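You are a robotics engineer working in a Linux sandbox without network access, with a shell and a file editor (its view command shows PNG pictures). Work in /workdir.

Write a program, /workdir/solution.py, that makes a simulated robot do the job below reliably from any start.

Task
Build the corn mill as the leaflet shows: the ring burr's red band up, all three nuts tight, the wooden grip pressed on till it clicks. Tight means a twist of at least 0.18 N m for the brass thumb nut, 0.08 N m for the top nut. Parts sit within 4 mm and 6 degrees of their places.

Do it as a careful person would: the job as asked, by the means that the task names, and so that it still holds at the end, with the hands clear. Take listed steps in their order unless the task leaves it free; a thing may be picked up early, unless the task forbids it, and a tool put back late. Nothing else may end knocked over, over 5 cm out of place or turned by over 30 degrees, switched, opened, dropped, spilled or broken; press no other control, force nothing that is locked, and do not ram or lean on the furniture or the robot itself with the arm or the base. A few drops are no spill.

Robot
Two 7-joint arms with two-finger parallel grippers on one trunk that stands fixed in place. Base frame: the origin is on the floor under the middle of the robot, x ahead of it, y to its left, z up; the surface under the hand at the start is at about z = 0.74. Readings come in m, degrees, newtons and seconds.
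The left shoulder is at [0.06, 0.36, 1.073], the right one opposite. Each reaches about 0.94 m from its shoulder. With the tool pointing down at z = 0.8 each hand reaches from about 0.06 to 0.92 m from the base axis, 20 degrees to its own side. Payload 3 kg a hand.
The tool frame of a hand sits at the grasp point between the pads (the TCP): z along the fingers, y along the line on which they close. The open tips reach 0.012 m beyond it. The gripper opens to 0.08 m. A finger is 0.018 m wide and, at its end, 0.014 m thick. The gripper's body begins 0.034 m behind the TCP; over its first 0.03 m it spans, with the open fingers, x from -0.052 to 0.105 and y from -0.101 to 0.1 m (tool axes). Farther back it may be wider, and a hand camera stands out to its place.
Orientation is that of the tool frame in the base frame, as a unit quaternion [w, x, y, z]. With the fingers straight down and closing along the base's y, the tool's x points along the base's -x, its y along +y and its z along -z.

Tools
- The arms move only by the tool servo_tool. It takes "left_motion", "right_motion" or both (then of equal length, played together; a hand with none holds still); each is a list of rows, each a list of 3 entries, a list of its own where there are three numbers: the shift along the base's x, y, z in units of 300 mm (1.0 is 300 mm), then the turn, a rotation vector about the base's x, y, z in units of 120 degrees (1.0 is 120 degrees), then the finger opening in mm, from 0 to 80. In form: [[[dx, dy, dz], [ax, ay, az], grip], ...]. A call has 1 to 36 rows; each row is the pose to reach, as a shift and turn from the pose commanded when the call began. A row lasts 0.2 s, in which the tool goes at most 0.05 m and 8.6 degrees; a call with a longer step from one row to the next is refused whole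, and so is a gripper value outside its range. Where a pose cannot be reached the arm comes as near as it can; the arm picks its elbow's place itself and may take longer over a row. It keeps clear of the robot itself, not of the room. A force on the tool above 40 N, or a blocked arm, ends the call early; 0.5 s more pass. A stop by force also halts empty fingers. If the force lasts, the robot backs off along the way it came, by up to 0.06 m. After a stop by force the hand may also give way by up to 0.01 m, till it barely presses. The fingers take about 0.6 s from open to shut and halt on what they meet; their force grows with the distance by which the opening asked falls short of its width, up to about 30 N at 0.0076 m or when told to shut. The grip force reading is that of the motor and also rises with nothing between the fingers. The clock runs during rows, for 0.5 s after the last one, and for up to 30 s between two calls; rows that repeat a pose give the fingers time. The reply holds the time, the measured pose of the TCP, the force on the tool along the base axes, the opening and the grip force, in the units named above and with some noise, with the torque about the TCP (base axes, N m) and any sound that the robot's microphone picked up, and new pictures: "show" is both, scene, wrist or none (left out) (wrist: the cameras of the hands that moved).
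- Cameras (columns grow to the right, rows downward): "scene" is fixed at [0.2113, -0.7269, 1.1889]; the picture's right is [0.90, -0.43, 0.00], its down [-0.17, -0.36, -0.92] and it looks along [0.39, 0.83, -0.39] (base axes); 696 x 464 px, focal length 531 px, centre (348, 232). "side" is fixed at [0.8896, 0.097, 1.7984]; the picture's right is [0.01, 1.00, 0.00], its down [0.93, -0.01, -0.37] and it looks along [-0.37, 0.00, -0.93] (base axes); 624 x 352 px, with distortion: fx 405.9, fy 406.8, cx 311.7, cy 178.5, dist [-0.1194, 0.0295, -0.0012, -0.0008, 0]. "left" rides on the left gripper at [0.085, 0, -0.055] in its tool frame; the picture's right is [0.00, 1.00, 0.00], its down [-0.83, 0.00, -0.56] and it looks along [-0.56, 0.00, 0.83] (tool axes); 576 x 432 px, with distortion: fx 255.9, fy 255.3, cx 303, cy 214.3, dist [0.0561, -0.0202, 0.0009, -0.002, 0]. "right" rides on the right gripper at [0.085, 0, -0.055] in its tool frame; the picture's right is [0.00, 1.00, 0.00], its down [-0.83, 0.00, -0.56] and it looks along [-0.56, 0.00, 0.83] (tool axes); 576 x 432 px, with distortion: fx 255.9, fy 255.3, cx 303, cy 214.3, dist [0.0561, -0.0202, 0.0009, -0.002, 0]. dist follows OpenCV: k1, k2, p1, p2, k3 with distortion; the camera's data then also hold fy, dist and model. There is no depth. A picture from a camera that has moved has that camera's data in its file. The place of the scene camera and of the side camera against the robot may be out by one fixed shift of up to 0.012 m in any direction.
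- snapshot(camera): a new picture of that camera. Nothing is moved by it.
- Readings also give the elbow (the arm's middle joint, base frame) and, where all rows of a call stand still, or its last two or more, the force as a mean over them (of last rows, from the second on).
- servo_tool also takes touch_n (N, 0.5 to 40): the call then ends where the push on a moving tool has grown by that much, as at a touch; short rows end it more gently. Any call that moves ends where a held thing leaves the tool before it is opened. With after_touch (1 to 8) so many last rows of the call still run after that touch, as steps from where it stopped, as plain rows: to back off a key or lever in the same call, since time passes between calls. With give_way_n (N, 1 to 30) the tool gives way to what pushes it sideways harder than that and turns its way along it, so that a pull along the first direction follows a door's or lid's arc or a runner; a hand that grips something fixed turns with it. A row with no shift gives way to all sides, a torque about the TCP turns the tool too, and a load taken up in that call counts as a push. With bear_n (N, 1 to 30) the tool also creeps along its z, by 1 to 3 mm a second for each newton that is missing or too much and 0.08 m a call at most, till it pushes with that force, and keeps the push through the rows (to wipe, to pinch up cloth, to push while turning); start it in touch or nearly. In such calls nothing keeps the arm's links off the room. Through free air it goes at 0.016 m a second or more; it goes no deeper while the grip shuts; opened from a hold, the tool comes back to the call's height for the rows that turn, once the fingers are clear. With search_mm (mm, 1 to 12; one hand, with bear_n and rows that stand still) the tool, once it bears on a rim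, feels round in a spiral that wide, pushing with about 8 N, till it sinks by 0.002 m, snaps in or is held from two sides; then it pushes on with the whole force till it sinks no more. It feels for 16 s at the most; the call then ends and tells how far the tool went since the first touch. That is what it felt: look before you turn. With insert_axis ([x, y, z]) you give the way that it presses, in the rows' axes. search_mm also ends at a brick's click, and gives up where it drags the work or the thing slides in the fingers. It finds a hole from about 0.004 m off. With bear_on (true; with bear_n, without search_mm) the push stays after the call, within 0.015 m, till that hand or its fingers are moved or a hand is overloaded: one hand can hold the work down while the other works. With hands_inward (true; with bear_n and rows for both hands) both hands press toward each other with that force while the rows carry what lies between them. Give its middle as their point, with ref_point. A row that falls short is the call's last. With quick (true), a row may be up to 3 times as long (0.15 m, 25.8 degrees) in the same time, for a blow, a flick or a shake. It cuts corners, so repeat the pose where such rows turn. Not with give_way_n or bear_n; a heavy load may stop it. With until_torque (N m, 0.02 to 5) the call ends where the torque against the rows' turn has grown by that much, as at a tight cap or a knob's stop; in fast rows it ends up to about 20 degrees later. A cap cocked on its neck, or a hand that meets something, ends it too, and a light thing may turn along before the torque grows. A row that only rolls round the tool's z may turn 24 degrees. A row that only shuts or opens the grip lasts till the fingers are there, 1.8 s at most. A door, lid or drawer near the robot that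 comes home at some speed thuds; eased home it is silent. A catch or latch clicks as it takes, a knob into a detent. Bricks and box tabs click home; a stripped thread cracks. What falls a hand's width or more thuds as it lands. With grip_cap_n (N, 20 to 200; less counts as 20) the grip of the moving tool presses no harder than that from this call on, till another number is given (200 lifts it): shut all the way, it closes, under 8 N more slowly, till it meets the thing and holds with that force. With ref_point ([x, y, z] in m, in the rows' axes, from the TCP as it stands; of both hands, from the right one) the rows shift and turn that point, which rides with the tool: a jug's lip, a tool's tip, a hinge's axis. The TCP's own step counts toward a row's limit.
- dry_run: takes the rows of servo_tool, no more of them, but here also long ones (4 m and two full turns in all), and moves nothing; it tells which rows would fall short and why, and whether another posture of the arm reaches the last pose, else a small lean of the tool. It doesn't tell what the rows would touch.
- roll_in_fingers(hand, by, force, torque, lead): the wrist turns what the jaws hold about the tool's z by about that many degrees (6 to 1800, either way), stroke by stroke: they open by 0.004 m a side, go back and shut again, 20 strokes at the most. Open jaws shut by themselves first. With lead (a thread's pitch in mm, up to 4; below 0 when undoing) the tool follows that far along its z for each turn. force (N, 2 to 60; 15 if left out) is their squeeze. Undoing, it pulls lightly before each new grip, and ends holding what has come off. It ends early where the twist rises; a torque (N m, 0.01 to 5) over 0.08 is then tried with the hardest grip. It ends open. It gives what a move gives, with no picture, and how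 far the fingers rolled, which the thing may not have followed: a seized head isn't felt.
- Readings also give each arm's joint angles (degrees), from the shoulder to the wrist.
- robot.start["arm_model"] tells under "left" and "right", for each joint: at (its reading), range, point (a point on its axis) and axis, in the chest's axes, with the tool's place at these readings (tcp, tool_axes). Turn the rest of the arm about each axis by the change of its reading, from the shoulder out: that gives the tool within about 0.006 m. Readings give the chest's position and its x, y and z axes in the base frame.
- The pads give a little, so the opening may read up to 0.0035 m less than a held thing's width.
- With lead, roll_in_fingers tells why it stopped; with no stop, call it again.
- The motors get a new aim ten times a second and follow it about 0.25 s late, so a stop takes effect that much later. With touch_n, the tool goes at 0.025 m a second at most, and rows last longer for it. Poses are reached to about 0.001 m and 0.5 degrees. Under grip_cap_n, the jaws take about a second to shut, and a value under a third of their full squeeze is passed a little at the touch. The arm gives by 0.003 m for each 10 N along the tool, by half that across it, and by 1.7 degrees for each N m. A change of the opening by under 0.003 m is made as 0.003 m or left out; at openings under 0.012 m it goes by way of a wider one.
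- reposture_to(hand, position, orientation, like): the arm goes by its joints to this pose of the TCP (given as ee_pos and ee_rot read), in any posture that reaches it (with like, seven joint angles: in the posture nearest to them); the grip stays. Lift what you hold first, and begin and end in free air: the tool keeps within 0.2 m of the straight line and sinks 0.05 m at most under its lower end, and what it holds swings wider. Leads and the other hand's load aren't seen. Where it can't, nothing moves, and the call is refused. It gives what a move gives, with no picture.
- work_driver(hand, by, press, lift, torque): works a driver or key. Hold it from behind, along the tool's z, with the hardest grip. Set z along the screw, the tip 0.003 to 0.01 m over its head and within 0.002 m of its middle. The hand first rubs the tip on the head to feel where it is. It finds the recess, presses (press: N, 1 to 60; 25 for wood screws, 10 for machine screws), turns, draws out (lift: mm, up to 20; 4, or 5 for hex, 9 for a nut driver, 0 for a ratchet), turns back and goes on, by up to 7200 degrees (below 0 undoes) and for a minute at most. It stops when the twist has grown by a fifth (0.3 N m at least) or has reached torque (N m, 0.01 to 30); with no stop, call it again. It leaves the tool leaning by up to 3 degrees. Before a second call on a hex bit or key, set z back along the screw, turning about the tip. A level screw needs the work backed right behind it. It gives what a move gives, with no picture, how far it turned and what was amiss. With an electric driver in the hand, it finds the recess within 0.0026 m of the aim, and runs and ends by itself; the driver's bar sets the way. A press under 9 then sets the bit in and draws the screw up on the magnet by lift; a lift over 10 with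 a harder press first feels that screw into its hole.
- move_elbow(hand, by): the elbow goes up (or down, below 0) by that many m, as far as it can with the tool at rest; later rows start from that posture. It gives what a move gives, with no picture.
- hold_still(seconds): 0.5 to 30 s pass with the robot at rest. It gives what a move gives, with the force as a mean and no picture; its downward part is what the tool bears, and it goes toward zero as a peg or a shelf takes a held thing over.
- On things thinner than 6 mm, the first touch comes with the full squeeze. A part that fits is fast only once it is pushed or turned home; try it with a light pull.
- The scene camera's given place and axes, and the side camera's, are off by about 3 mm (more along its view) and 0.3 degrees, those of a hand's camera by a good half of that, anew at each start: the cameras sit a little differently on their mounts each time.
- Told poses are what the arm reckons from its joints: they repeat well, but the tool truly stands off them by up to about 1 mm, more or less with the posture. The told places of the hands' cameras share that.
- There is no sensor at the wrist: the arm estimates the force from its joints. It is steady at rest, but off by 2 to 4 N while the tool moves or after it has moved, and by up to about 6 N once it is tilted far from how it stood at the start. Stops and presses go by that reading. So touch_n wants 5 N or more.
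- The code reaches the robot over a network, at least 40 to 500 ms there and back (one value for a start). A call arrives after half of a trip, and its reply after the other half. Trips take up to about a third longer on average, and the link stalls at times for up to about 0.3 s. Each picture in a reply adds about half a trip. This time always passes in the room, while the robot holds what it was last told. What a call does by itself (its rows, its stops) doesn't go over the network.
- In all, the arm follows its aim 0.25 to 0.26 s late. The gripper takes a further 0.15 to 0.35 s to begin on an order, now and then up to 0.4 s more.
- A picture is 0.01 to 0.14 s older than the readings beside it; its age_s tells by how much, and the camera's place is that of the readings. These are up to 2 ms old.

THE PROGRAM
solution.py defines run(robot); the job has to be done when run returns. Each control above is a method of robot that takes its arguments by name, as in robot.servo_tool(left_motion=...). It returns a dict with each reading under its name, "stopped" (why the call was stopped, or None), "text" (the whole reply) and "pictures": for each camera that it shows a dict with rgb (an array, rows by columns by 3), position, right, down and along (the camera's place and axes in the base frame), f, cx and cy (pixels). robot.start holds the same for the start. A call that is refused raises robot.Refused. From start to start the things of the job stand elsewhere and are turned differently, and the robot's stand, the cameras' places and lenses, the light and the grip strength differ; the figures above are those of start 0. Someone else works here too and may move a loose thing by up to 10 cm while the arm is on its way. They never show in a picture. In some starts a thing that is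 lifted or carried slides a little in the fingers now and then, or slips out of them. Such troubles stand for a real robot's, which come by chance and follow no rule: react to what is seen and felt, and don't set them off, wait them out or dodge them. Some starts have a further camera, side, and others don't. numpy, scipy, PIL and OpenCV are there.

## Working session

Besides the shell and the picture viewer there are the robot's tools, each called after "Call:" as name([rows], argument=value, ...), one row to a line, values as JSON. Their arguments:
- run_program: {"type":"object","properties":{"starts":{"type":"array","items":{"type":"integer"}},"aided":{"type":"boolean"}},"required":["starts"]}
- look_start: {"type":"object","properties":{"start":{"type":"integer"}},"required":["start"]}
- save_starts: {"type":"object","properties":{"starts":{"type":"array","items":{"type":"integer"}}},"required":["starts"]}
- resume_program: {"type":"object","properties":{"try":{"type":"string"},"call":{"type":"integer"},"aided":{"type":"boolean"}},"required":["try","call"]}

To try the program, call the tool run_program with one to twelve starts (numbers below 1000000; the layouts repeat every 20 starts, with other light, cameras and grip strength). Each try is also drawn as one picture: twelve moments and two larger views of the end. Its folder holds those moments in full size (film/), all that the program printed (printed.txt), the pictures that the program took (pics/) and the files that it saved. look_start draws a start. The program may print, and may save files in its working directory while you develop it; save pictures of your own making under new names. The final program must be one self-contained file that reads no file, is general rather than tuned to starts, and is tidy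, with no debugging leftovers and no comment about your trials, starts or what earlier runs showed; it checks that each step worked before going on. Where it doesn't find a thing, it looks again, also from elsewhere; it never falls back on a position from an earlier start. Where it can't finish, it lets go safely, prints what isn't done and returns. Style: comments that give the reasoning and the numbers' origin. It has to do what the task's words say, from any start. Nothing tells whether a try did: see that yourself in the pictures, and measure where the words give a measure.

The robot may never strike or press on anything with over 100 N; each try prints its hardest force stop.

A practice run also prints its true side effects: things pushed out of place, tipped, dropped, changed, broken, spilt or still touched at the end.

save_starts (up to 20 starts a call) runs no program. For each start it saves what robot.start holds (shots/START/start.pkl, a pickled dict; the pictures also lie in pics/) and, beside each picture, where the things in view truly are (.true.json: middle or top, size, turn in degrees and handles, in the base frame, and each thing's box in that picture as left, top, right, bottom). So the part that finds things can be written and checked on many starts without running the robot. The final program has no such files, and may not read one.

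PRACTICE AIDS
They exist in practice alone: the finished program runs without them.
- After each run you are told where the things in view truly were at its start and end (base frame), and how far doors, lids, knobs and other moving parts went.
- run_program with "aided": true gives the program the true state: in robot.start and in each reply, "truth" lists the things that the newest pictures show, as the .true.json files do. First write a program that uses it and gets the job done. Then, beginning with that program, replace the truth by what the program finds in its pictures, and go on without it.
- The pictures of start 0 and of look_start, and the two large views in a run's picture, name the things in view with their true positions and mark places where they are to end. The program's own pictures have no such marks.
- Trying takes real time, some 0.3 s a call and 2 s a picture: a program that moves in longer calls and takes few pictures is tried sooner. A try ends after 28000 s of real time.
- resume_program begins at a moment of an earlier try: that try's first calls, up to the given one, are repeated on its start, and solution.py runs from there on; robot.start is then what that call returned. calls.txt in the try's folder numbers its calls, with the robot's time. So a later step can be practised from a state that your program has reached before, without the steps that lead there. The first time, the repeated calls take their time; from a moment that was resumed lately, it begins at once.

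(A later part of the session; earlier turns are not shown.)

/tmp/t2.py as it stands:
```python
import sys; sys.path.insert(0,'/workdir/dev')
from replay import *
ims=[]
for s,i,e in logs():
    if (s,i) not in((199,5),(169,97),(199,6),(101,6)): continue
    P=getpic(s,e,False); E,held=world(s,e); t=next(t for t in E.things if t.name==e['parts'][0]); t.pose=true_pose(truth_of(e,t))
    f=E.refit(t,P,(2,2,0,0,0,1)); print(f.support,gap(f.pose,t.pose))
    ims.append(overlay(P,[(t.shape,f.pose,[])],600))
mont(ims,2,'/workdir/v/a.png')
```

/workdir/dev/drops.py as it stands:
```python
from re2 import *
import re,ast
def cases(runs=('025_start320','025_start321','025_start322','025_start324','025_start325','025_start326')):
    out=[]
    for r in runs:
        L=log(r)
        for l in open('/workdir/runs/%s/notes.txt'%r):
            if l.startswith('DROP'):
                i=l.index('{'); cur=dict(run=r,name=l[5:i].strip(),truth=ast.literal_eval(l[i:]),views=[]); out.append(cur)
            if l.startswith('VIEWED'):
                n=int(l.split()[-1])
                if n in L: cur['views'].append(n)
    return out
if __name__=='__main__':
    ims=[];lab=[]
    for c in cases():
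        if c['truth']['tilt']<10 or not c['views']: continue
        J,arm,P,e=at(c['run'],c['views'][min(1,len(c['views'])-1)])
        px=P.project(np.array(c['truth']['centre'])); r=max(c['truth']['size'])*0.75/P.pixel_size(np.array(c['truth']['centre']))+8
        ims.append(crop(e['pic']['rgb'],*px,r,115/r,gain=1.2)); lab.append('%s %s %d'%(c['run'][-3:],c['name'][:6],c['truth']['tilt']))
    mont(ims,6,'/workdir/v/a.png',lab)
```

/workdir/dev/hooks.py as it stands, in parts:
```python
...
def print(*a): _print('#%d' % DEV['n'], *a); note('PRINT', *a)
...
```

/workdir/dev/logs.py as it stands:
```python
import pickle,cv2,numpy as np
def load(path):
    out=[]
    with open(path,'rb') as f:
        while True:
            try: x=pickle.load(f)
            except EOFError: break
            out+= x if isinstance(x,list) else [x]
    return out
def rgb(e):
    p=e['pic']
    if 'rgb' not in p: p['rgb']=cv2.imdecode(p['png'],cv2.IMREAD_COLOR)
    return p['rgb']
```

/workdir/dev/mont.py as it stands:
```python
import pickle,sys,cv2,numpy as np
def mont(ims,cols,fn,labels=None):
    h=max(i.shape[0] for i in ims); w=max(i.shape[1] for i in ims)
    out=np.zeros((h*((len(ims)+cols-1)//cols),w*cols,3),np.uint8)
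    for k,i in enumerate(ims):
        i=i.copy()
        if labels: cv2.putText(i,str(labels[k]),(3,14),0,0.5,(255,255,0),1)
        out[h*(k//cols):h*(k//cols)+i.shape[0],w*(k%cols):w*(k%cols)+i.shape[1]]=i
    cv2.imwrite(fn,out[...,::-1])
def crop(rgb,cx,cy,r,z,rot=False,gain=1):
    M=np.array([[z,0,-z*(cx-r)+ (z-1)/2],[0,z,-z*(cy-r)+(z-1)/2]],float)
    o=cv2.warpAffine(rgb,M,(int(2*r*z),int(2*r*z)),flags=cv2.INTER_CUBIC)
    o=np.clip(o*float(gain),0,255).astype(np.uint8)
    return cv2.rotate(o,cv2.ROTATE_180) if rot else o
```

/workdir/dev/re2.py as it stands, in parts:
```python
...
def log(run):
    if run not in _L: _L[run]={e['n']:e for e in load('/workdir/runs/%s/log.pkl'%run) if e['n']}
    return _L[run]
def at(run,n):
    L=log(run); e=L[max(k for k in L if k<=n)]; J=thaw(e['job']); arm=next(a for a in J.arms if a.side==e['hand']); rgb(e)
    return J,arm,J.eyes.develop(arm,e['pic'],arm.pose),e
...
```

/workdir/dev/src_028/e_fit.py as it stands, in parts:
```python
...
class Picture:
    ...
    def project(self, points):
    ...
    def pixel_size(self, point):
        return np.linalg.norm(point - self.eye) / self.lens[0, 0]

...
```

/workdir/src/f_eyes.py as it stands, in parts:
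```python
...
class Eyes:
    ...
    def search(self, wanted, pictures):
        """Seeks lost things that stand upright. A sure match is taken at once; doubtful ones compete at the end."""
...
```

Call:
run_program(starts=[346,347])

```text
start 346: the program ran to its end; ended at 1335 s after 658 calls; force stops 0; side effects: none; picture: runs/029_start346/film.png
truly, at the start (base frame, m): mill body middle [0.414, -0.063, 0.82], turned -88.0 degrees; meal drawer middle [0.302, 0.105, 0.758], turned -73.0 degrees; spindle middle [0.48, 0.124, 0.818], turned -79.0 degrees; cone burr middle [0.564, 0.021, 0.754], turned -174.0 degrees; ring burr middle [0.456, 0.213, 0.754], turned -105.0 degrees; copper hopper middle [0.328, 0.324, 0.765], turned -146.0 degrees; bridge middle [0.493, -0.219, 0.746], turned 8.0 degrees; spacer middle [0.236, -0.03, 0.75], turned -76.0 degrees; crank middle [0.538, -0.362, 0.751], turned 54.0 degrees; brass thumb nut middle [0.462, -0.413, 0.747], turned -109.0 degrees; brass thumb nut middle [0.28, -0.13, 0.747], turned 107.0 degrees; top nut middle [0.303, -0.322, 0.75], turned 100.0 degrees; wooden grip middle [0.31, -0.217, 0.756], turned -175.0 degrees; peg block middle [0.48, 0.124, 0.75], turned -79.0 degrees; mill leaflet middle [0.766, -0.117, 0.873], turned -85.0 degrees
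truly, at the end (base frame, m): mill body middle [0.413, -0.062, 0.82], turned -87.0 degrees; meal drawer middle [0.41, -0.062, 0.772], turned -87.0 degrees; spindle middle [0.434, -0.062, 0.862], turned -103.0 degrees; cone burr middle [0.434, -0.061, 0.823], turned 77.0 degrees; ring burr middle [0.434, -0.061, 0.821], turned 108.0 degrees; copper hopper middle [0.435, -0.06, 0.852], turned 155.0 degrees; bridge middle [0.434, -0.061, 0.884], turned -87.0 degrees; spacer middle [0.433, -0.062, 0.9], turned 58.0 degrees; crank middle [0.432, -0.102, 0.919], turned -91.0 degrees; brass thumb nut middle [0.438, -0.125, 0.897], turned -43.0 degrees; brass thumb nut middle [0.432, 0.003, 0.897], turned 32.0 degrees; top nut middle [0.432, -0.062, 0.931], turned 26.0 degrees; wooden grip middle [0.431, -0.141, 0.932], turned 170.0 degrees; mustard powder tin middle [0.338, 0.87, 0.749], turned -90.0 degrees
Trouble: the thumb nut isn't where it was.
The mill is built.

start 347: the program ran to its end; ended at 1572 s after 674 calls; force stops 0; side effects: none; picture: runs/029_start347/film.png
truly, at the start (base frame, m): mill body middle [0.494, 0.071, 0.82], turned 1.0 degrees; meal drawer middle [0.566, 0.345, 0.758], turned 90.0 degrees; spindle middle [0.461, 0.219, 0.818], turned -96.0 degrees; cone burr middle [0.632, 0.254, 0.754], turned -106.0 degrees; ring burr middle [0.683, 0.414, 0.754], turned 103.0 degrees; copper hopper middle [0.389, 0.402, 0.765], turned 144.0 degrees; bridge middle [0.632, -0.154, 0.746], turned -50.0 degrees; spacer middle [0.473, -0.385, 0.75], turned -130.0 degrees; crank middle [0.508, -0.249, 0.751], turned -97.0 degrees; brass thumb nut middle [0.331, -0.049, 0.747], turned -38.0 degrees; brass thumb nut middle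 [0.635, 0.068, 0.747], turned 164.0 degrees; top nut middle [0.499, -0.163, 0.75], turned -41.0 degrees; wooden grip middle [0.443, -0.057, 0.756], turned -1.0 degrees; peg block middle [0.461, 0.219, 0.75], turned -96.0 degrees; mill leaflet middle [0.873, 0.085, 0.873], turned -91.0 degrees
truly, at the end (base frame, m): mill body middle [0.494, 0.071, 0.82], turned 1.0 degrees; meal drawer middle [0.494, 0.068, 0.772], turned 1.0 degrees; spindle middle [0.493, 0.093, 0.862], turned -128.0 degrees; cone burr middle [0.493, 0.093, 0.823], turned 171.0 degrees; ring burr middle [0.493, 0.094, 0.821], turned 74.0 degrees; copper hopper middle [0.493, 0.093, 0.852], turned 148.0 degrees; bridge middle [0.492, 0.093, 0.884], turned 1.0 degrees; spacer middle [0.493, 0.092, 0.9], turned -165.0 degrees; crank middle [0.532, 0.094, 0.919], turned 2.0 degrees; brass thumb nut middle [0.557, 0.095, 0.897], turned 46.0 degrees; brass thumb nut middle [0.429, 0.092, 0.897], turned -122.0 degrees; top nut middle [0.493, 0.092, 0.931], turned -55.0 degrees; wooden grip middle [0.572, 0.095, 0.933], turned 15.0 degrees
The mill is built.
```

View /workdir/runs/029_start346/film.png

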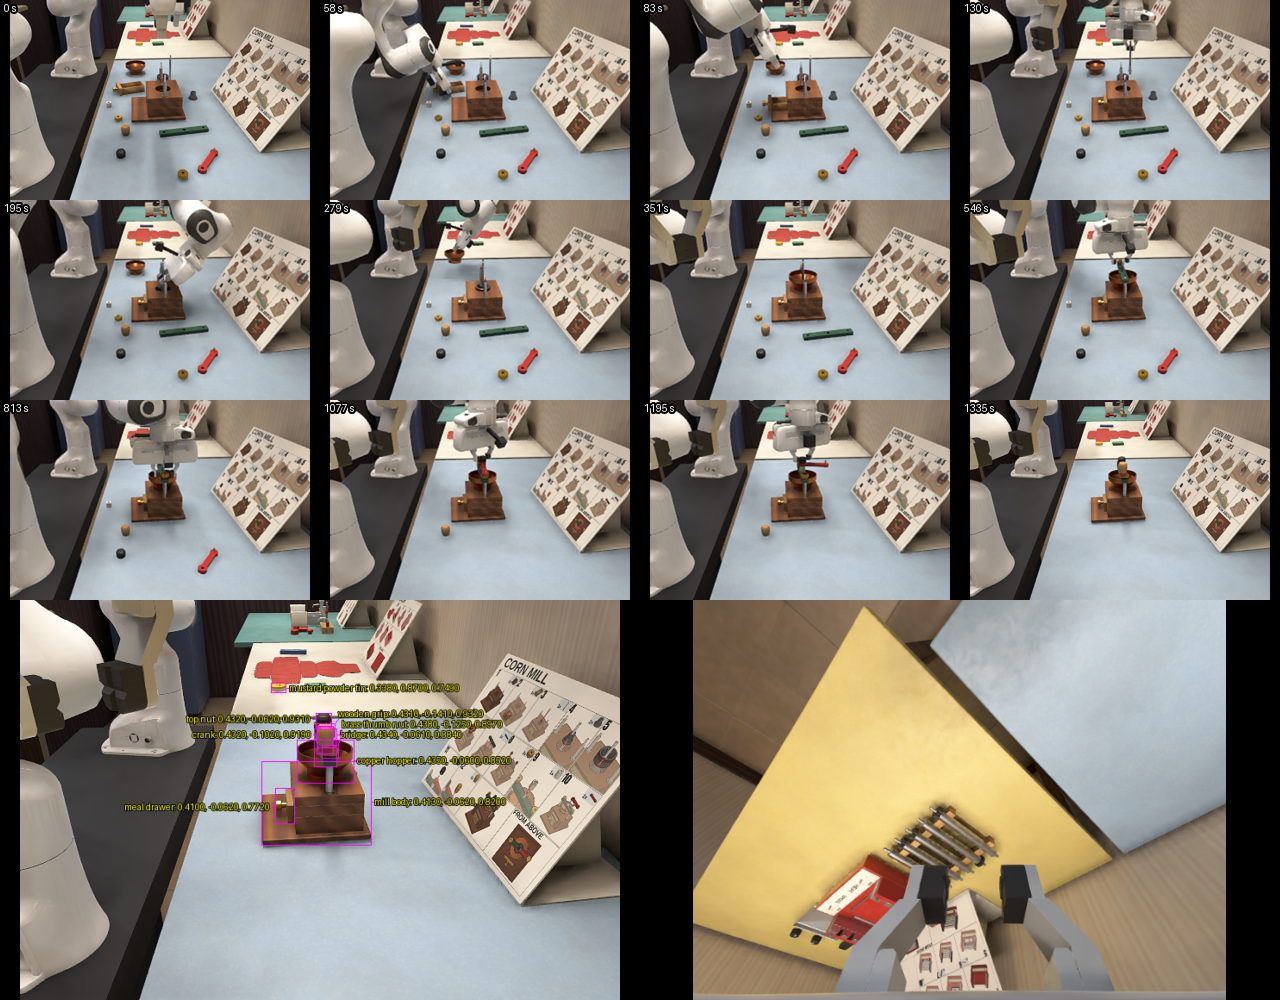

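```bash
cd /workdir && for r in runs/028_start3*; do echo -n "$r: "; awk '/STEP 17/,/STEP 19/' $r/notes.txt | grep measure_crank | sed -E 's/.* yaw ([-0-9.]+) lean ([0-9.]+).*dyaw ([-0-9.]+).*/\1(\3)/' | tr '\n' ' '; echo; done; cat runs/029_start346/calls.txt | tail -3; ls runs/029_start346/film
```

```text
runs/028_start334: -5.3(1.1) -5.3(-119.0) 113.7(0.0) 16.9(0.2) 0.4(0.8) -1.2(-0.7) 
runs/028_start335: -11.6(-0.2) -11.6(-119.1) 107.5(0.1) 16.1(0.6) 0.5(-0.1) 0.6(-0.1) 
runs/028_start336: 4.7(0.8) -1.9(-0.9) -1.7(-0.5) 
runs/028_start337: 27.7(-0.5) 1.4(0.2) 0.5(-0.8) 
runs/028_start338: -8.1(0.4) -6.4(2.1) 112.7(0.2) 112.7(97.2) 14.8(-0.7) 14.8(18.3) -3.5(-0.0) -3.7(-0.0) 
runs/028_start339: -17.2(0.1) 110.4(0.7) 17.3(0.6) -0.8(0.5) -0.1(1.2) 
runs/028_start340: 16.1(-0.9) -0.4(-1.3) -0.3(-1.2) 
runs/028_start341: -0.9(-0.1) -0.4(0.2) 
runs/028_start342: 13.7(0.4) 0.7(0.4) 0.9(0.5) 
runs/028_start343: -24.0(-0.1) 96.0(-0.0) 17.3(0.2) 1.4(0.3) 0.6(-0.4) 
runs/028_start344: 10.3(-0.2) 0.9(0.3) 0.9(-0.3) 
runs/028_start345: -0.8(1.2) -1.3(0.6) 
656 1327.2 s snapshot
657 1331.5 s reposture_to
658 1334.5 s reposture_to
00_0s.png
01_58s.png
02_83s.png
03_130s.png
04_195s.png
05_279s.png
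06_351s.png
07_546s.png
08_813s.png
09_1077s.png
10_1195s.png
11_1335s.png
```

```bash
cd /workdir && grep -H -B1 "slipped out\|doesn't show in the fingers" runs/0{19,20,21,22,23,27,28}*/notes.txt 2>/dev/null | grep -v "^--" | sed -E 's#runs/##; s#/notes.txt##' | cut -c1-200; echo; ls runs | cut -c1-3 | uniq -c | tr '\n' ' '
```

```text
022_start300-#174 t285 repo stack>fetch>travel>reposture r p[-162.6  163.8  159.7] yaw 179 lean 1 F[ 4.1 -3.5  2.8] w0.0 q[23 36  0 93  0 50 30]  ['stopped (right hand): the held thing left the tool; 
022_start300:PRINT Trouble: the bridge slipped out of the fingers.
023_start314-#151 t297 repo stack>fetch>travel>reposture l p[-418.1 -102.9  160.1] yaw 80 lean 40 F[ 2.3  3.0 -1.2] w0.0 q[ -8  -1  -2 148 -14  71 -10]  ['stopped (left hand): the held thing left the 
023_start314:PRINT Trouble: the hopper slipped out of the fingers.
023_start314-#172 t336 serv stack>fetch>take r p[-373.4 -168.5  114.1] yaw 45 lean 40 F[ 0.6  0.4 -0.9] w0.0  ['stopped in row 4 (right hand): the held thing left the tool; the commanded pose is now t
023_start314:PRINT Trouble: the hopper slipped out of the fingers.
028_start334-#152 t295 repo stack>fetch>travel>reposture l p[-298.5  -68.3  176.9] yaw 128 lean 35 F[ 2.4 -1.9  1.3] w0.0 q[  1  -5  -5 149  18  68  24]  ['stopped (left hand): the held thing left the
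028_start334:PRINT Trouble: the hopper slipped out of the fingers.
028_start340-#318 t957 serv stack>fetch>take r p[-173.6   94.5   75.9] yaw -173 lean 0 F[ 0.0 -1.0 -1.7] w0.0  ['stopped in row 4 (right hand): the held thing left the tool; the commanded pose is now 
028_start340:PRINT Trouble: the spacer slipped out of the fingers.
028_start340-#384 t1103 repo stack>fetch>travel>reposture r p[-99.2 160.7 380.6] yaw -96 lean 0 F[ 0.2 -0.2 -1.6] w0.0 q[ 26  14   0  92   0  74 -52]  ['heard: thud', 'stopped (right hand): the held t
028_start340:PRINT Trouble: the crank slipped out of the fingers.
028_start340-#406 t1150 serv stack>fetch>take l p[-96.7 154.9  63.6] yaw -94 lean 0 F[-2.2 -0.4 -1.7] w0.0  ['stopped in row 4 (left hand): the held thing left the tool; the commanded pose is now the 
028_start340:PRINT Trouble: the crank slipped out of the fingers.

      1 002       1 003       1 004       1 005       1 006       8 007       2 008      10 009       1 010       1 011       1 012       1 013       1 014      10 015       5 016       2 017       2 018       2 019       1 020       1 021       6 022      12 023       1 024       6 025       2 026       4 027      12 028       2 029 
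```

```bash
cd /workdir && for r in runs/0{22,23,28}*; do grep -h "measure_load" $r/notes.txt | python3 -c "
import sys,re
out=[]
for l in sys.stdin:
    m=re.search(r'measure_load (.*?) \[.*lean ([\d.]+)',l)
    t=re.search(r'truetilt (\d+)',l)
    if t or float(m[2])>2.5: out.append('%s:%s/%s'%(m[1],m[2],t and t[1]))
print('$r'[5:],' '.join(out))"; done; cat dev/exp_right.py
```

```text
022_start300 bridge:0.4/180 grip:2.3/2
022_start301 cone burr:2.6/None grip:2.9/3
022_start302 grip:3.3/3
022_start303 grip:3.8/4
022_start304 grip:3.5/4
022_start306 grip:3.6/4
023_start307 
023_start308 cone burr:1.4/2 hopper:1.0/2 grip:2.5/3
023_start310 grip:3.1/3
023_start311 grip:1.8/2
023_start312 grip:2.7/3
023_start313 spindle:1.5/2
023_start314 crank:2.9/5 grip:3.2/3
023_start315 crank:0.6/3 grip:1.8/2
023_start316 
023_start317 hopper:1.0/2 grip:3.0/3
023_start318 grip:3.4/3
023_start319 grip:2.9/3
028_start334 hopper:3.2/4 grip:3.8/4
028_start335 grip:2.1/3
028_start336 grip:3.0/3
028_start337 grip:3.2/3
028_start338 crank:0.4/2 grip:3.3/3
028_start339 grip:2.5/3
028_start340 grip:3.0/3
028_start341 grip:2.3/3
028_start342 hopper:1.1/2 grip:2.9/3
028_start343 bridge:1.5/2 grip:3.2/3
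028_start344 grip:2.0/3
028_start345 grip:3.0/3

def run(robot):
    robot = Spy(robot); job = Job(robot); DEV['job'] = job; DEV['truth'] = robot.start.get('truth', [])
    with open('log.pkl', 'ab') as f: pickle.dump(dict(n=0, where='start', start={k: v for k, v in robot.start.items()}), f)
    job.attempt(job.find_all)
    rng = np.random.default_rng(int(robot.start['left_ee_pos'][0] * 1e4))
    def state(part):
        ts = []
        for cam in ('scene', 'left', 'right'):
            ts += [t for t in robot.robot.snapshot(camera=cam)['truth'] if t['name'] == TRUE_NAME.get(part.name, part.name)]; DEV['n'] += 1
            if ts: break
        return [(t['tilt'], t['foot_top_z']) for t in ts[:2]]
    for part in [job.grip, job.hopper, job.ring, [job.cone, job.spacer, job.top_nut, job.thumb_nuts[0]][rng.integers(4)]]:
        try:
            job.tries.clear(); job.find(part.root)
            plan = job.plan_lift(part, ())
            if plan is None or plan.pick.blockers: _print('SKIP', part.name); continue
            before = part.pose
            arm = job.take(part, plan)
            place = before[:3, 3] + 0.06 * rng.uniform() * unit(job.mill.pose[:3, 3] - before[:3, 3]) + np.r_[rng.normal(size=2) * 0.02, 0]
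            ways = []
            for _ in range(30):
                tilt = rng.choice([-1, 1]) * rng.uniform(45, 75) if part is not job.spindle else rng.uniform(-20, 20)
                pose = raised(part.shape.laid(hand_down(rng.uniform(0, 360), tilt) @ part.offset, place + np.r_[rng.normal(size=2) * 0.02, 0]), rng.uniform(25, 60))
                ways.append([raised(pose, 40) @ inverse(part.offset), pose @ inverse(part.offset)])
            options = [o for o in job.planner.options([arm], ways, 60, (part.shape, part.offset)) if o.cost < 8]
            if not options: _print('SKIP', part.name, 'no drop pose'); job.put_down(arm); continue
            o = options[rng.integers(len(options))]; job.planner.start(o); arm.move(o.way[-1])
            arm.held = None; part.lose(); arm.set_grip(arm.release + 6); arm.call('hold_still', seconds=2); job.recover()
            _print('DROP', part.name, state(part), '#%d' % DEV['n']); note('==== DROP', part.name)
            pickle.dump(dict(job=freeze(job), step=1), open('state_%d.pkl' % DEV['n'], 'wb'))
            def stand():
                for count in range(5):
                    job.find(part.root)
                    if not part.fell: return _print('  stands after', count)
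                    job.set_aside(part)
                raise Trouble('still lying')
            job.attempt(stand)
            _print('  END', part.name, state(part), '#%d' % DEV['n'])
            if part.lost: part.fell = False
        except Trouble as e:
            _print('trouble', part.name, e)
            job.attempt(job.recover)
    job.clear_hands()
```

```bash
cd /workdir && ls runs | grep -E "^02[456]"; cat dev/re2.py; cat dev/t2.py; grep -n "spindle" runs/026*/notes.txt | cut -c1-260 | head -40
```

```text
024_start307
025_start320
025_start321
025_start322
025_start324
025_start325
025_start326
026_start330
026_start331
import os
os.environ['OMP_NUM_THREADS']=os.environ['OPENBLAS_NUM_THREADS']='1'
from lib import *
import io,time
TRUE_NAME = {'drawer': 'meal drawer', 'hopper': 'copper hopper', 'thumb nut': 'brass thumb nut', 'grip': 'wooden grip', 'leaflet': 'mill leaflet'}
def thaw(data):
    class Loader(pickle.Unpickler):
        def persistent_load(self,key): return None if key in('robot','none') else SOL.__dict__[key[6:]]
    return Loader(io.BytesIO(data)).load()
_L={}
def log(run):
    if run not in _L: _L[run]={e['n']:e for e in load('/workdir/runs/%s/log.pkl'%run) if e['n']}
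    return _L[run]
def at(run,n):
    L=log(run); e=L[max(k for k in L if k<=n)]; J=thaw(e['job']); arm=next(a for a in J.arms if a.side==e['hand']); rgb(e)
    return J,arm,J.eyes.develop(arm,e['pic'],arm.pose),e
def truth(e,thing,pose=None):
    pose=thing.pose if pose is None else pose
    ts=[t for t in e['truth'] or [] if t['name']==TRUE_NAME.get(thing.name,thing.name)]
    return min(ts,key=lambda t:np.linalg.norm(np.array(t['centre'])-pose[:3,3])) if ts else None
def err(e,thing,pose=None):
    pose=thing.pose if pose is None else pose; t=truth(e,thing,pose)
    if t is None: return np.full(3,np.nan)
    mid=np.array([0,0,thing.shape.middle[2]]); return (apply(pose,mid)-apply(true_pose(t),mid))/MM
def show(J,P,things,full=True,z=1):
    return overlay(P,[(t.shape,t.pose,J.eyes.covers(t,t.pose)) for t in things],z=z if full else 430,box=(288,216,288) if full else None)[72*z:-72*z] if full else overlay(P,[(t.shape,t.pose,J.eyes.covers(t,t.pose)) for t in things],z=430)
from re2 import *
ims=[]
for run,k0 in (('026_start330',0),('026_start331',0),('026_start331',3)):
    L=log(run); ns=[n for n,e in L.items() if 'seek_fallen' in e['where']]; n0=[n for n,e in L.items() if e['where'].endswith('find>view>look')][0]
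    J,arm,P0,e=at(run,n0); pics=[at(run,n)[2] for n in ns[2*k0:2*k0+2]]
    thing=J.spindle; sp=J.eyes.spots(thing,[P0]); F=[]
    m=J.eyes.merit
    J.eyes.merit=lambda t,f,p:(F.append((m(t,f,p),f)),F[-1][0])[1]
    J.eyes.examine(thing,sp[k0],pics+[P0]); F.sort(key=lambda x:-x[0]); f=F[0][1]
    print(run,sp[k0],['%.0f:%.2f/%.2f/%d'%(lean_of(g.pose),a,g.support,g.points) for a,g in F[:4]],apply(f.pose,SPINDLE.middle))
    ims+=[overlay(P,[(thing.shape,f.pose,J.eyes.covers(thing,f.pose))],z=450) for P in pics+[P0]]
mont(ims,3,'/workdir/v/a.png')
runs/026_start330/notes.txt:27:  PLAN spindle right hold 0 cost 0.1
runs/026_start330/notes.txt:33:      measure_pin spindle [ 118.5 -189.0    6.0] yaw -72.2 lean 0.3 ERR[-0.9  0.9 -0.0] dyaw 0.2 trueyaw -76.0 sup 0.65/140 (0.0s)
runs/026_start330/notes.txt:37:      measure_pin spindle [ 119.1 -189.1    6.0] yaw -72.3 lean 0.3 ERR[-0.3  1.0 -0.0] dyaw 0.2 trueyaw -76.0 sup 0.64/179 (0.1s)
runs/026_start330/notes.txt:48:==== DROP spindle
runs/026_start330/notes.txt:54:      measure_pin spindle [ 119.9 -188.8    6.0] yaw -102.2 lean 0.0 ERR[  12.7 -113.6   14.0]!! dyaw 12.2 truetilt 92 trueyaw 122.0 sup 0.14/90 (0.0s)
runs/026_start330/notes.txt:62:      search spindle LOST [ 114.2 -170.0    0.0] yaw 104.7 lean 0.0 ERR[  7.0 -94.8   8.0]!! dyaw 9.1 truetilt 92 trueyaw 122.0
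runs/026_start330/notes.txt:78:      examine [414.6 122.6 748.0] spindle [ 115.9 -145.9    7.1] yaw 58.0 lean 86.8 ERR[ -1.0   0.1 -52.4]!! dyaw -7.6 truetilt 92 trueyaw 122.0 fell True ['0.27/367', '0.24/301', '0.20/294', '0.36/384', '0.39/378', '0.38/360', '
runs/026_start330/notes.txt:79:PRINT Trouble: no hand gets at the spindle.
runs/026_start330/notes.txt:81:PRINT Trouble: no hand gets at the spindle.
runs/026_start330/notes.txt:83:PRINT Trouble: no hand gets at the spindle.
runs/026_start330/notes.txt:85:PRINT Trouble: no hand gets at the spindle.
runs/026_start330/notes.txt:86:PRINT Trouble: no hand gets at the spindle.
runs/026_start330/notes.txt:87:PRINT Trouble: no hand gets at the spindle.
runs/026_start330/notes.txt:88:PRINT Trouble: no hand gets at the spindle.
runs/026_start330/notes.txt:89:PRINT Trouble: no hand gets at the spindle.
runs/026_start331/notes.txt:27:  PLAN spindle right hold 0 cost 0.1
runs/026_start331/notes.txt:33:      measure_pin spindle [-181.3 -108.5    6.0] yaw 143.8 lean 0.4 ERR[ 0.0  0.5 -0.0] dyaw -0.3 trueyaw -109.0 sup 0.66/141 (0.1s)
runs/026_start331/notes.txt:37:      measure_pin spindle [-181.0 -108.3    6.0] yaw 143.8 lean 0.3 ERR[ 0.2  0.6 -0.0] dyaw -0.3 trueyaw -109.0 sup 0.65/183 (0.1s)
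runs/026_start331/notes.txt:49:==== DROP spindle
runs/026_start331/notes.txt:55:      measure_pin spindle [-182.3 -107.5    6.0] yaw 173.7 lean 0.0 ERR[ -53.3 -111.2    9.0]!! dyaw -7.4 truetilt 86 trueyaw -162.0 sup 0.12/95 (0.1s)
runs/026_start331/notes.txt:60:      search spindle LOST [-187.6  -70.0    0.0] yaw 47.7 lean 0.0 ERR[-58.6 -73.7   3.0]!! dyaw -13.4 truetilt 86 trueyaw -162.0
runs/026_start331/notes.txt:76:      examine [537.6  80.9 748.0] spindle LOST [-187.6  -70.0    0.0] yaw 47.7 lean 0.0 ERR[-58.6 -73.7   3.0]!! dyaw -13.4 truetilt 86 trueyaw -162.0 fell True ['0.23/339', '0.21/324', '0.25/291', '0.35/305', '0.31/358', '0.34/3
runs/026_start331/notes.txt:91:      examine [362.3 104.9 748.0] spindle LOST [-187.6  -70.0    0.0] yaw 47.7 lean 0.0 ERR[-58.6 -73.7   3.0]!! dyaw -13.4 truetilt 86 trueyaw -162.0 fell True ['0.13/452', '0.16/463', '0.10/481', '0.22/457', '0.11/270', '0.05/1
runs/026_start331/notes.txt:104:      examine [314.8 -81.5 748.0] spindle LOST [-187.6  -70.0    0.0] yaw 47.7 lean 0.0 ERR[-58.6 -73.7   3.0]!! dyaw -13.4 truetilt 86 trueyaw -162.0 fell True ['0.11/213', '0.07/233', '0.13/337', '0.21/277', '0.10/129', '0.12/
runs/026_start331/notes.txt:117:      examine [634.6 -36.2 748.0] spindle [ 10.5 154.2  14.7] yaw 102.8 lean 91.5 ERR[ 70.6 131.7 -55.6]!! dyaw 11.7 truetilt 86 trueyaw -162.0 fell True ['0.17/165', '0.13/347', '0.27/243', '0.29/167', '0.48/198', '0.47/193', '
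runs/026_start331/notes.txt:118:PRINT Trouble: no hand gets at the spindle.
runs/026_start331/notes.txt:120:PRINT Trouble: no hand gets at the spindle.
runs/026_start331/notes.txt:122:PRINT Trouble: no hand gets at the spindle.
runs/026_start331/notes.txt:124:PRINT Trouble: no hand gets at the spindle.
runs/026_start331/notes.txt:126:PRINT Trouble: no hand gets at the spindle.
runs/026_start331/notes.txt:127:PRINT Trouble: no hand gets at the spindle.
runs/026_start331/notes.txt:128:PRINT Trouble: no hand gets at the spindle.
runs/026_start331/notes.txt:129:PRINT Trouble: no hand gets at the spindle.
```

```bash
cd /workdir && cat dev/lib.py | head -70; cat dev/t_exam.py; cat dev/exp_drop.py
```

```text
import sys,glob,types,pickle,os
sys.path.insert(0,'/workdir/dev')
_m=types.ModuleType('sol'); sys.modules['sol']=_m
for _f in sorted(glob.glob('/workdir/src/*.py')):
    exec(compile(open(_f).read(),_f,'exec'),_m.__dict__)
globals().update({k:v for k,v in _m.__dict__.items() if not k.startswith('__')})
SOL=_m
from logs import load,rgb
from mont import mont,crop
np.set_printoptions(suppress=True,precision=2,linewidth=200)
SHAPES = {'mill body': BODY, 'meal drawer': DRAWER, 'spindle': SPINDLE, 'cone burr': CONE, 'ring burr': RING, 'copper hopper': HOPPER, 'bridge': BRIDGE,
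          'brass thumb nut': THUMB_NUT, 'spacer': SPACER, 'crank': CRANK, 'top nut': TOP_NUT, 'wooden grip': GRIP, 'peg block': PEG_BLOCK, 'mill leaflet': LEAFLET}
OFFSET = {'mill body': shift(0, 22.5), 'meal drawer': shift(0, -33), 'crank': shift(-38), 'mill leaflet': shift(0, -96.5)}
def true_pose(t):
    return moved(turn('z', t['yaw']), [*t['centre'][:2], t['foot_top_z'][0]]) @ OFFSET.get(t['name'], np.eye(4))
STARTS=[101,103,111,124,135,147,157,169,178,199]
NOMINAL=np.eye(4); NOMINAL[:3,:3]=np.array([[0,1,0],[-0.827,0,-0.5623],[-0.5623,0,0.827]]).T; NOMINAL[:3,:3]=Rotation.from_matrix(NOMINAL[:3,:3]).as_matrix(); NOMINAL[:3,3]=[0.085,0,-0.055]
def told(p):
    T=np.eye(4); T[:3,:3]=Rotation.from_matrix(np.array([p['right'],p['down'],p['along']]).T).as_matrix(); T[:3,3]=p['position']; return T
def pic(e,mount=None,held=True):
    rgb(e); p=e['pic']
    if e['hand'] not in('left','right'): return Picture(p,told(p))
    cov=[(finger_shape(round(e['w'])),e['pose'])]
    if held and e['held']: cov.append((SHAPES[e['held']],e['pose']@e['in_hand']))
    return Picture(p,e['pose']@(NOMINAL if mount is None else mount),cov)
def overlay(P,items,z=3,box=None,gain=1.0):
    """items: (shape,pose,covers)"""
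    os_=[(Outline(P,s,T,c,4),T) for s,T,c in items]
    if box is None:
        px=np.vstack([o.draw(T)[0] for o,T in os_ if len(o)]); c=(px.min(0)+px.max(0))/2; r=(px.max(0)-px.min(0)).max()/2+6
    else: c,r=np.array(box[:2]),box[2]
    if z>40: z=z/(2*r)
    im=crop(np.clip(P.rgb*gain,0,255).astype(np.uint8),c[0],c[1],r,z)
    for o,T in os_:
        if not len(o): continue
        px,n=o.draw(T); off,cl=o.find(T,2)
        for p,a,b in zip(px,off,cl):
            q=((p-(c-r))*z+(z-1)/2)
            cv2.circle(im,tuple(np.rint(q*16).astype(int)),18,(0,255,0) if b>0.4 and abs(a)<0.7 else (255,0,255),-1,cv2.LINE_AA,4)
    return im
from drops import *
import sys
ims=[];lab=[]
new=Job.__new__(Job)
for c in cases():
    if len(c['views'])<3 or c['name'] in('crank','drawer','bridge') or (c['truth']['tilt']<10 and c['name'] not in sys.argv[1:]): continue
    J,arm,P0,e=at(c['run'],c['views'][0]); pics=[at(c['run'],n)[2] for n in c['views'][1:]]
    cen=np.array(c['truth']['centre'])
    for t in J.things: t.fell=False
    thing=min((t for t in J.things if t.name==c['name']),key=lambda t:np.linalg.norm(t.pose[:3,3]-cen))
    if thing.tint is None: thing.tint=(0.03,-0.04)
    thing.fell=thing.lost=True
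    t0=time.process_time()
    sp=J.eyes.spots(thing,[P0]); d=[round(np.linalg.norm((s-cen)[:2])/MM) for s in sp]
    place=sp[int(np.argmin(d))]
    J.eyes.examine(thing,place,pics+[P0]); pose=thing.pose
    print(c['run'][-3:],c['name'],'tilt',c['truth']['tilt'],'spots',d[:5],'LOST' if thing.lost else '','fell',thing.fell,'err',((apply(pose,thing.shape.middle)-cen)/MM).round(1),'h %.1f lean %.0f'%(thing.shape.height(pose)/MM,lean_of(pose)),'%.0fs'%(time.process_time()-t0),flush=True)
    if thing.fell and not thing.lost:
        thing.waists={'spindle':[(7.8, 0, z) for z in (75, 95, 55)],'ring burr':[(53.5, 0, 18), (53.5, 0, 10)],'hopper':[(3.6, 47.2, 53), (3.6, -47.2, 53), (63, 0, 2)],'grip':[(26.8,0,25)]}[thing.name]
        t0=time.process_time(); H=turning_holds(thing)
        for h in H[:3]:
            tool=pose@h.tool; L=next(landings(thing,inverse(h.tool)))
            print('     hold cost %.1f w %.0f at'%(h.cost,h.width),(h.tool[:3,3]/MM).round(0),'tilt %.0f'%np.degrees(np.arcsin(tool[2,0])),'-> tilt %.0f lean %.0f fall %.0f'%(np.degrees(np.arcsin((L@h.tool)[2,0])),lean_of(L),thing.shape.height(L)/MM),len(H),'%.1fs'%(time.process_time()-t0))

def run(robot):
    robot = Spy(robot); job = Job(robot); DEV['job'] = job; DEV['truth'] = robot.start.get('truth', [])
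    with open('log.pkl', 'ab') as f: pickle.dump(dict(n=0, where='start', start={k: v for k, v in robot.start.items()}), f)
    job.attempt(job.find_all)
    rng = np.random.default_rng(int(robot.start['left_ee_pos'][0] * 1e4))
    parts = [job.spindle, job.cone, job.ring, job.hopper, *job.thumb_nuts, job.spacer, job.top_nut, job.grip, job.crank, job.bridge, job.drawer]
    for part in parts:
        try:
            job.tries.clear()
            job.find(part.root)
            plan = cheapest(plan for h in part.holds for plan in job.picks(part, h, job.arms) if not plan.pick.blockers)
            if plan is None: note('SKIP', part.name); continue
            before = part.pose
            arm = job.take(part, plan)
            to = unit(np.r_[(job.mill.pose - arm.pose)[:2, 3], 0]) * 0.7 + UP * 0.7
            far = np.linalg.norm((job.mill.pose - arm.pose)[:2, 3])
            k = int(rng.integers(0, 5)) if far > 0.25 else int(rng.integers(0, 2))
            if far < 0.2: to = UP + np.r_[rng.normal(size=2) * 0.2, 0]
            arm.held = None; part.lose()
            rows = [[list(to * 0.025 * (i + 1) / 0.3), [0, 0, 0], 0 if i < k else arm.release + 6] for i in range(k + 3)]
            arm.grip = min(80, arm.release + 6)
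            arm.call('servo_tool', **{arm.side + '_motion': rows}, touch_n=None) if False else arm.call('servo_tool', **{arm.side + '_motion': rows})
            job.recover(); arm.call('hold_still', seconds=3)
            ts = []
            for cam in ('scene', arm.side):
                ts += [t for t in robot.robot.snapshot(camera=cam)['truth'] if t['name'] == TRUE_NAME.get(part.name, part.name)]; DEV['n'] += 1
            others = [n.pose[:2, 3] for n in job.thumb_nuts if n is not part]
            if part in job.thumb_nuts: ts = [t for t in ts if np.linalg.norm(np.array(t['centre'][:2]) - others[0]) > 0.012]
            if not ts: _print('DROP', part.name, 'k', k, 'not seen'); continue
            t = ts[0]; c = np.array(t['centre'])
            _print('DROP', part.name, 'k', k, 'went %.0f' % (np.linalg.norm(c[:2] - before[:2, 3]) / MM), 'tilt', t['tilt'], 'z', t['foot_top_z'])
            note('DROP', part.name, t)
            part.pose = on_table(*c[:2]) @ (shift(-70, 0, 6) @ turn('y', 90) if part is job.spindle else shift(*-part.shape.middle[:2] / MM))
            if c[2] < 0.7: continue
            for d in (0.36, 0.2, 0.2):
                job.view(np.r_[c[:2], TABLE] + np.r_[rng.normal(size=2) * 0.05 * d, 0], d); note('VIEWED', part.name, d, DEV['n'])
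            part.lost = False
        except Trouble as e:
            _print('trouble', part.name, e)
            job.attempt(job.recover)
    job.attempt(job.clear_hands)
    pickle.dump(dict(job=freeze(job), step=1), open('state_%d.pkl' % DEV['n'], 'wb'))
```

```bash
cd /workdir/dev && cat > sp0.py <<'EOF'
from re2 import *
from drops import cases
def spindle_cases():
    out=[]
    for c in cases():
        if c['name']=='spindle' and len(c['views'])>=3 and c['truth']['tilt']>10:
            out.append(dict(run=c['run'],far=c['views'][0],close=c['views'][1:],truth=c['truth']))
    for run in ('026_start330','026_start331'):
        L=log(run); ns=[n for n,e in L.items() if 'seek_fallen' in e['where']]; n0=[n for n,e in L.items() if e['where'].endswith('find>view>look')][0]
        t=[t for t in L[ns[0]]['truth'] if t['name']=='spindle'][0]
        out.append(dict(run=run,far=n0,close=ns[:2],truth=t))
    return out
if __name__=='__main__':
    ims=[]
    for c in spindle_cases():
        print(c['run'],c['far'],c['close'],{k:v for k,v in c['truth'].items() if k not in('name','box')})
        cen=np.array(c['truth']['centre'])
        for n in [c['far']]+c['close']:
            J,arm,P,e=at(c['run'],n); px=P.project(cen); r=0.09/P.pixel_size(cen)
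            ims.append(crop(P.rgb.astype(np.uint8),px[0],px[1],r,330/(2*r)))
    mont(ims[:12],3,'/workdir/v/a.png'); mont(ims[12:],3,'/workdir/v/b.png')
EOF
python sp0.py
```

```text
025_start320 36 [40, 44] {'centre': [0.602, 0.227, 0.755], 'size': [0.016, 0.016, 0.143], 'yaw': -21.0, 'tilt': 83, 'foot_top_z': [0.735, 0.775]}
025_start322 36 [40, 44] {'centre': [0.565, 0.121, 0.758], 'size': [0.016, 0.016, 0.143], 'yaw': -106.0, 'tilt': 102, 'foot_top_z': [0.732, 0.783]}
025_start324 38 [42, 46] {'centre': [0.524, 0.296, 0.757], 'size': [0.016, 0.016, 0.143], 'yaw': 50.0, 'tilt': 102, 'foot_top_z': [0.733, 0.781]}
025_start325 36 [40, 45] {'centre': [0.385, 0.266, 0.773], 'size': [0.016, 0.016, 0.143], 'yaw': -86.0, 'tilt': 86, 'foot_top_z': [0.757, 0.788]}
026_start330 47 [55, 63] {'centre': [0.416, 0.092, 0.746], 'size': [0.016, 0.016, 0.143], 'yaw': 122.0, 'tilt': 92, 'foot_top_z': [0.732, 0.76]}
026_start331 44 [52, 60] {'centre': [0.546, 0.068, 0.752], 'size': [0.016, 0.016, 0.143], 'yaw': -162.0, 'tilt': 86, 'foot_top_z': [0.737, 0.766]}
```

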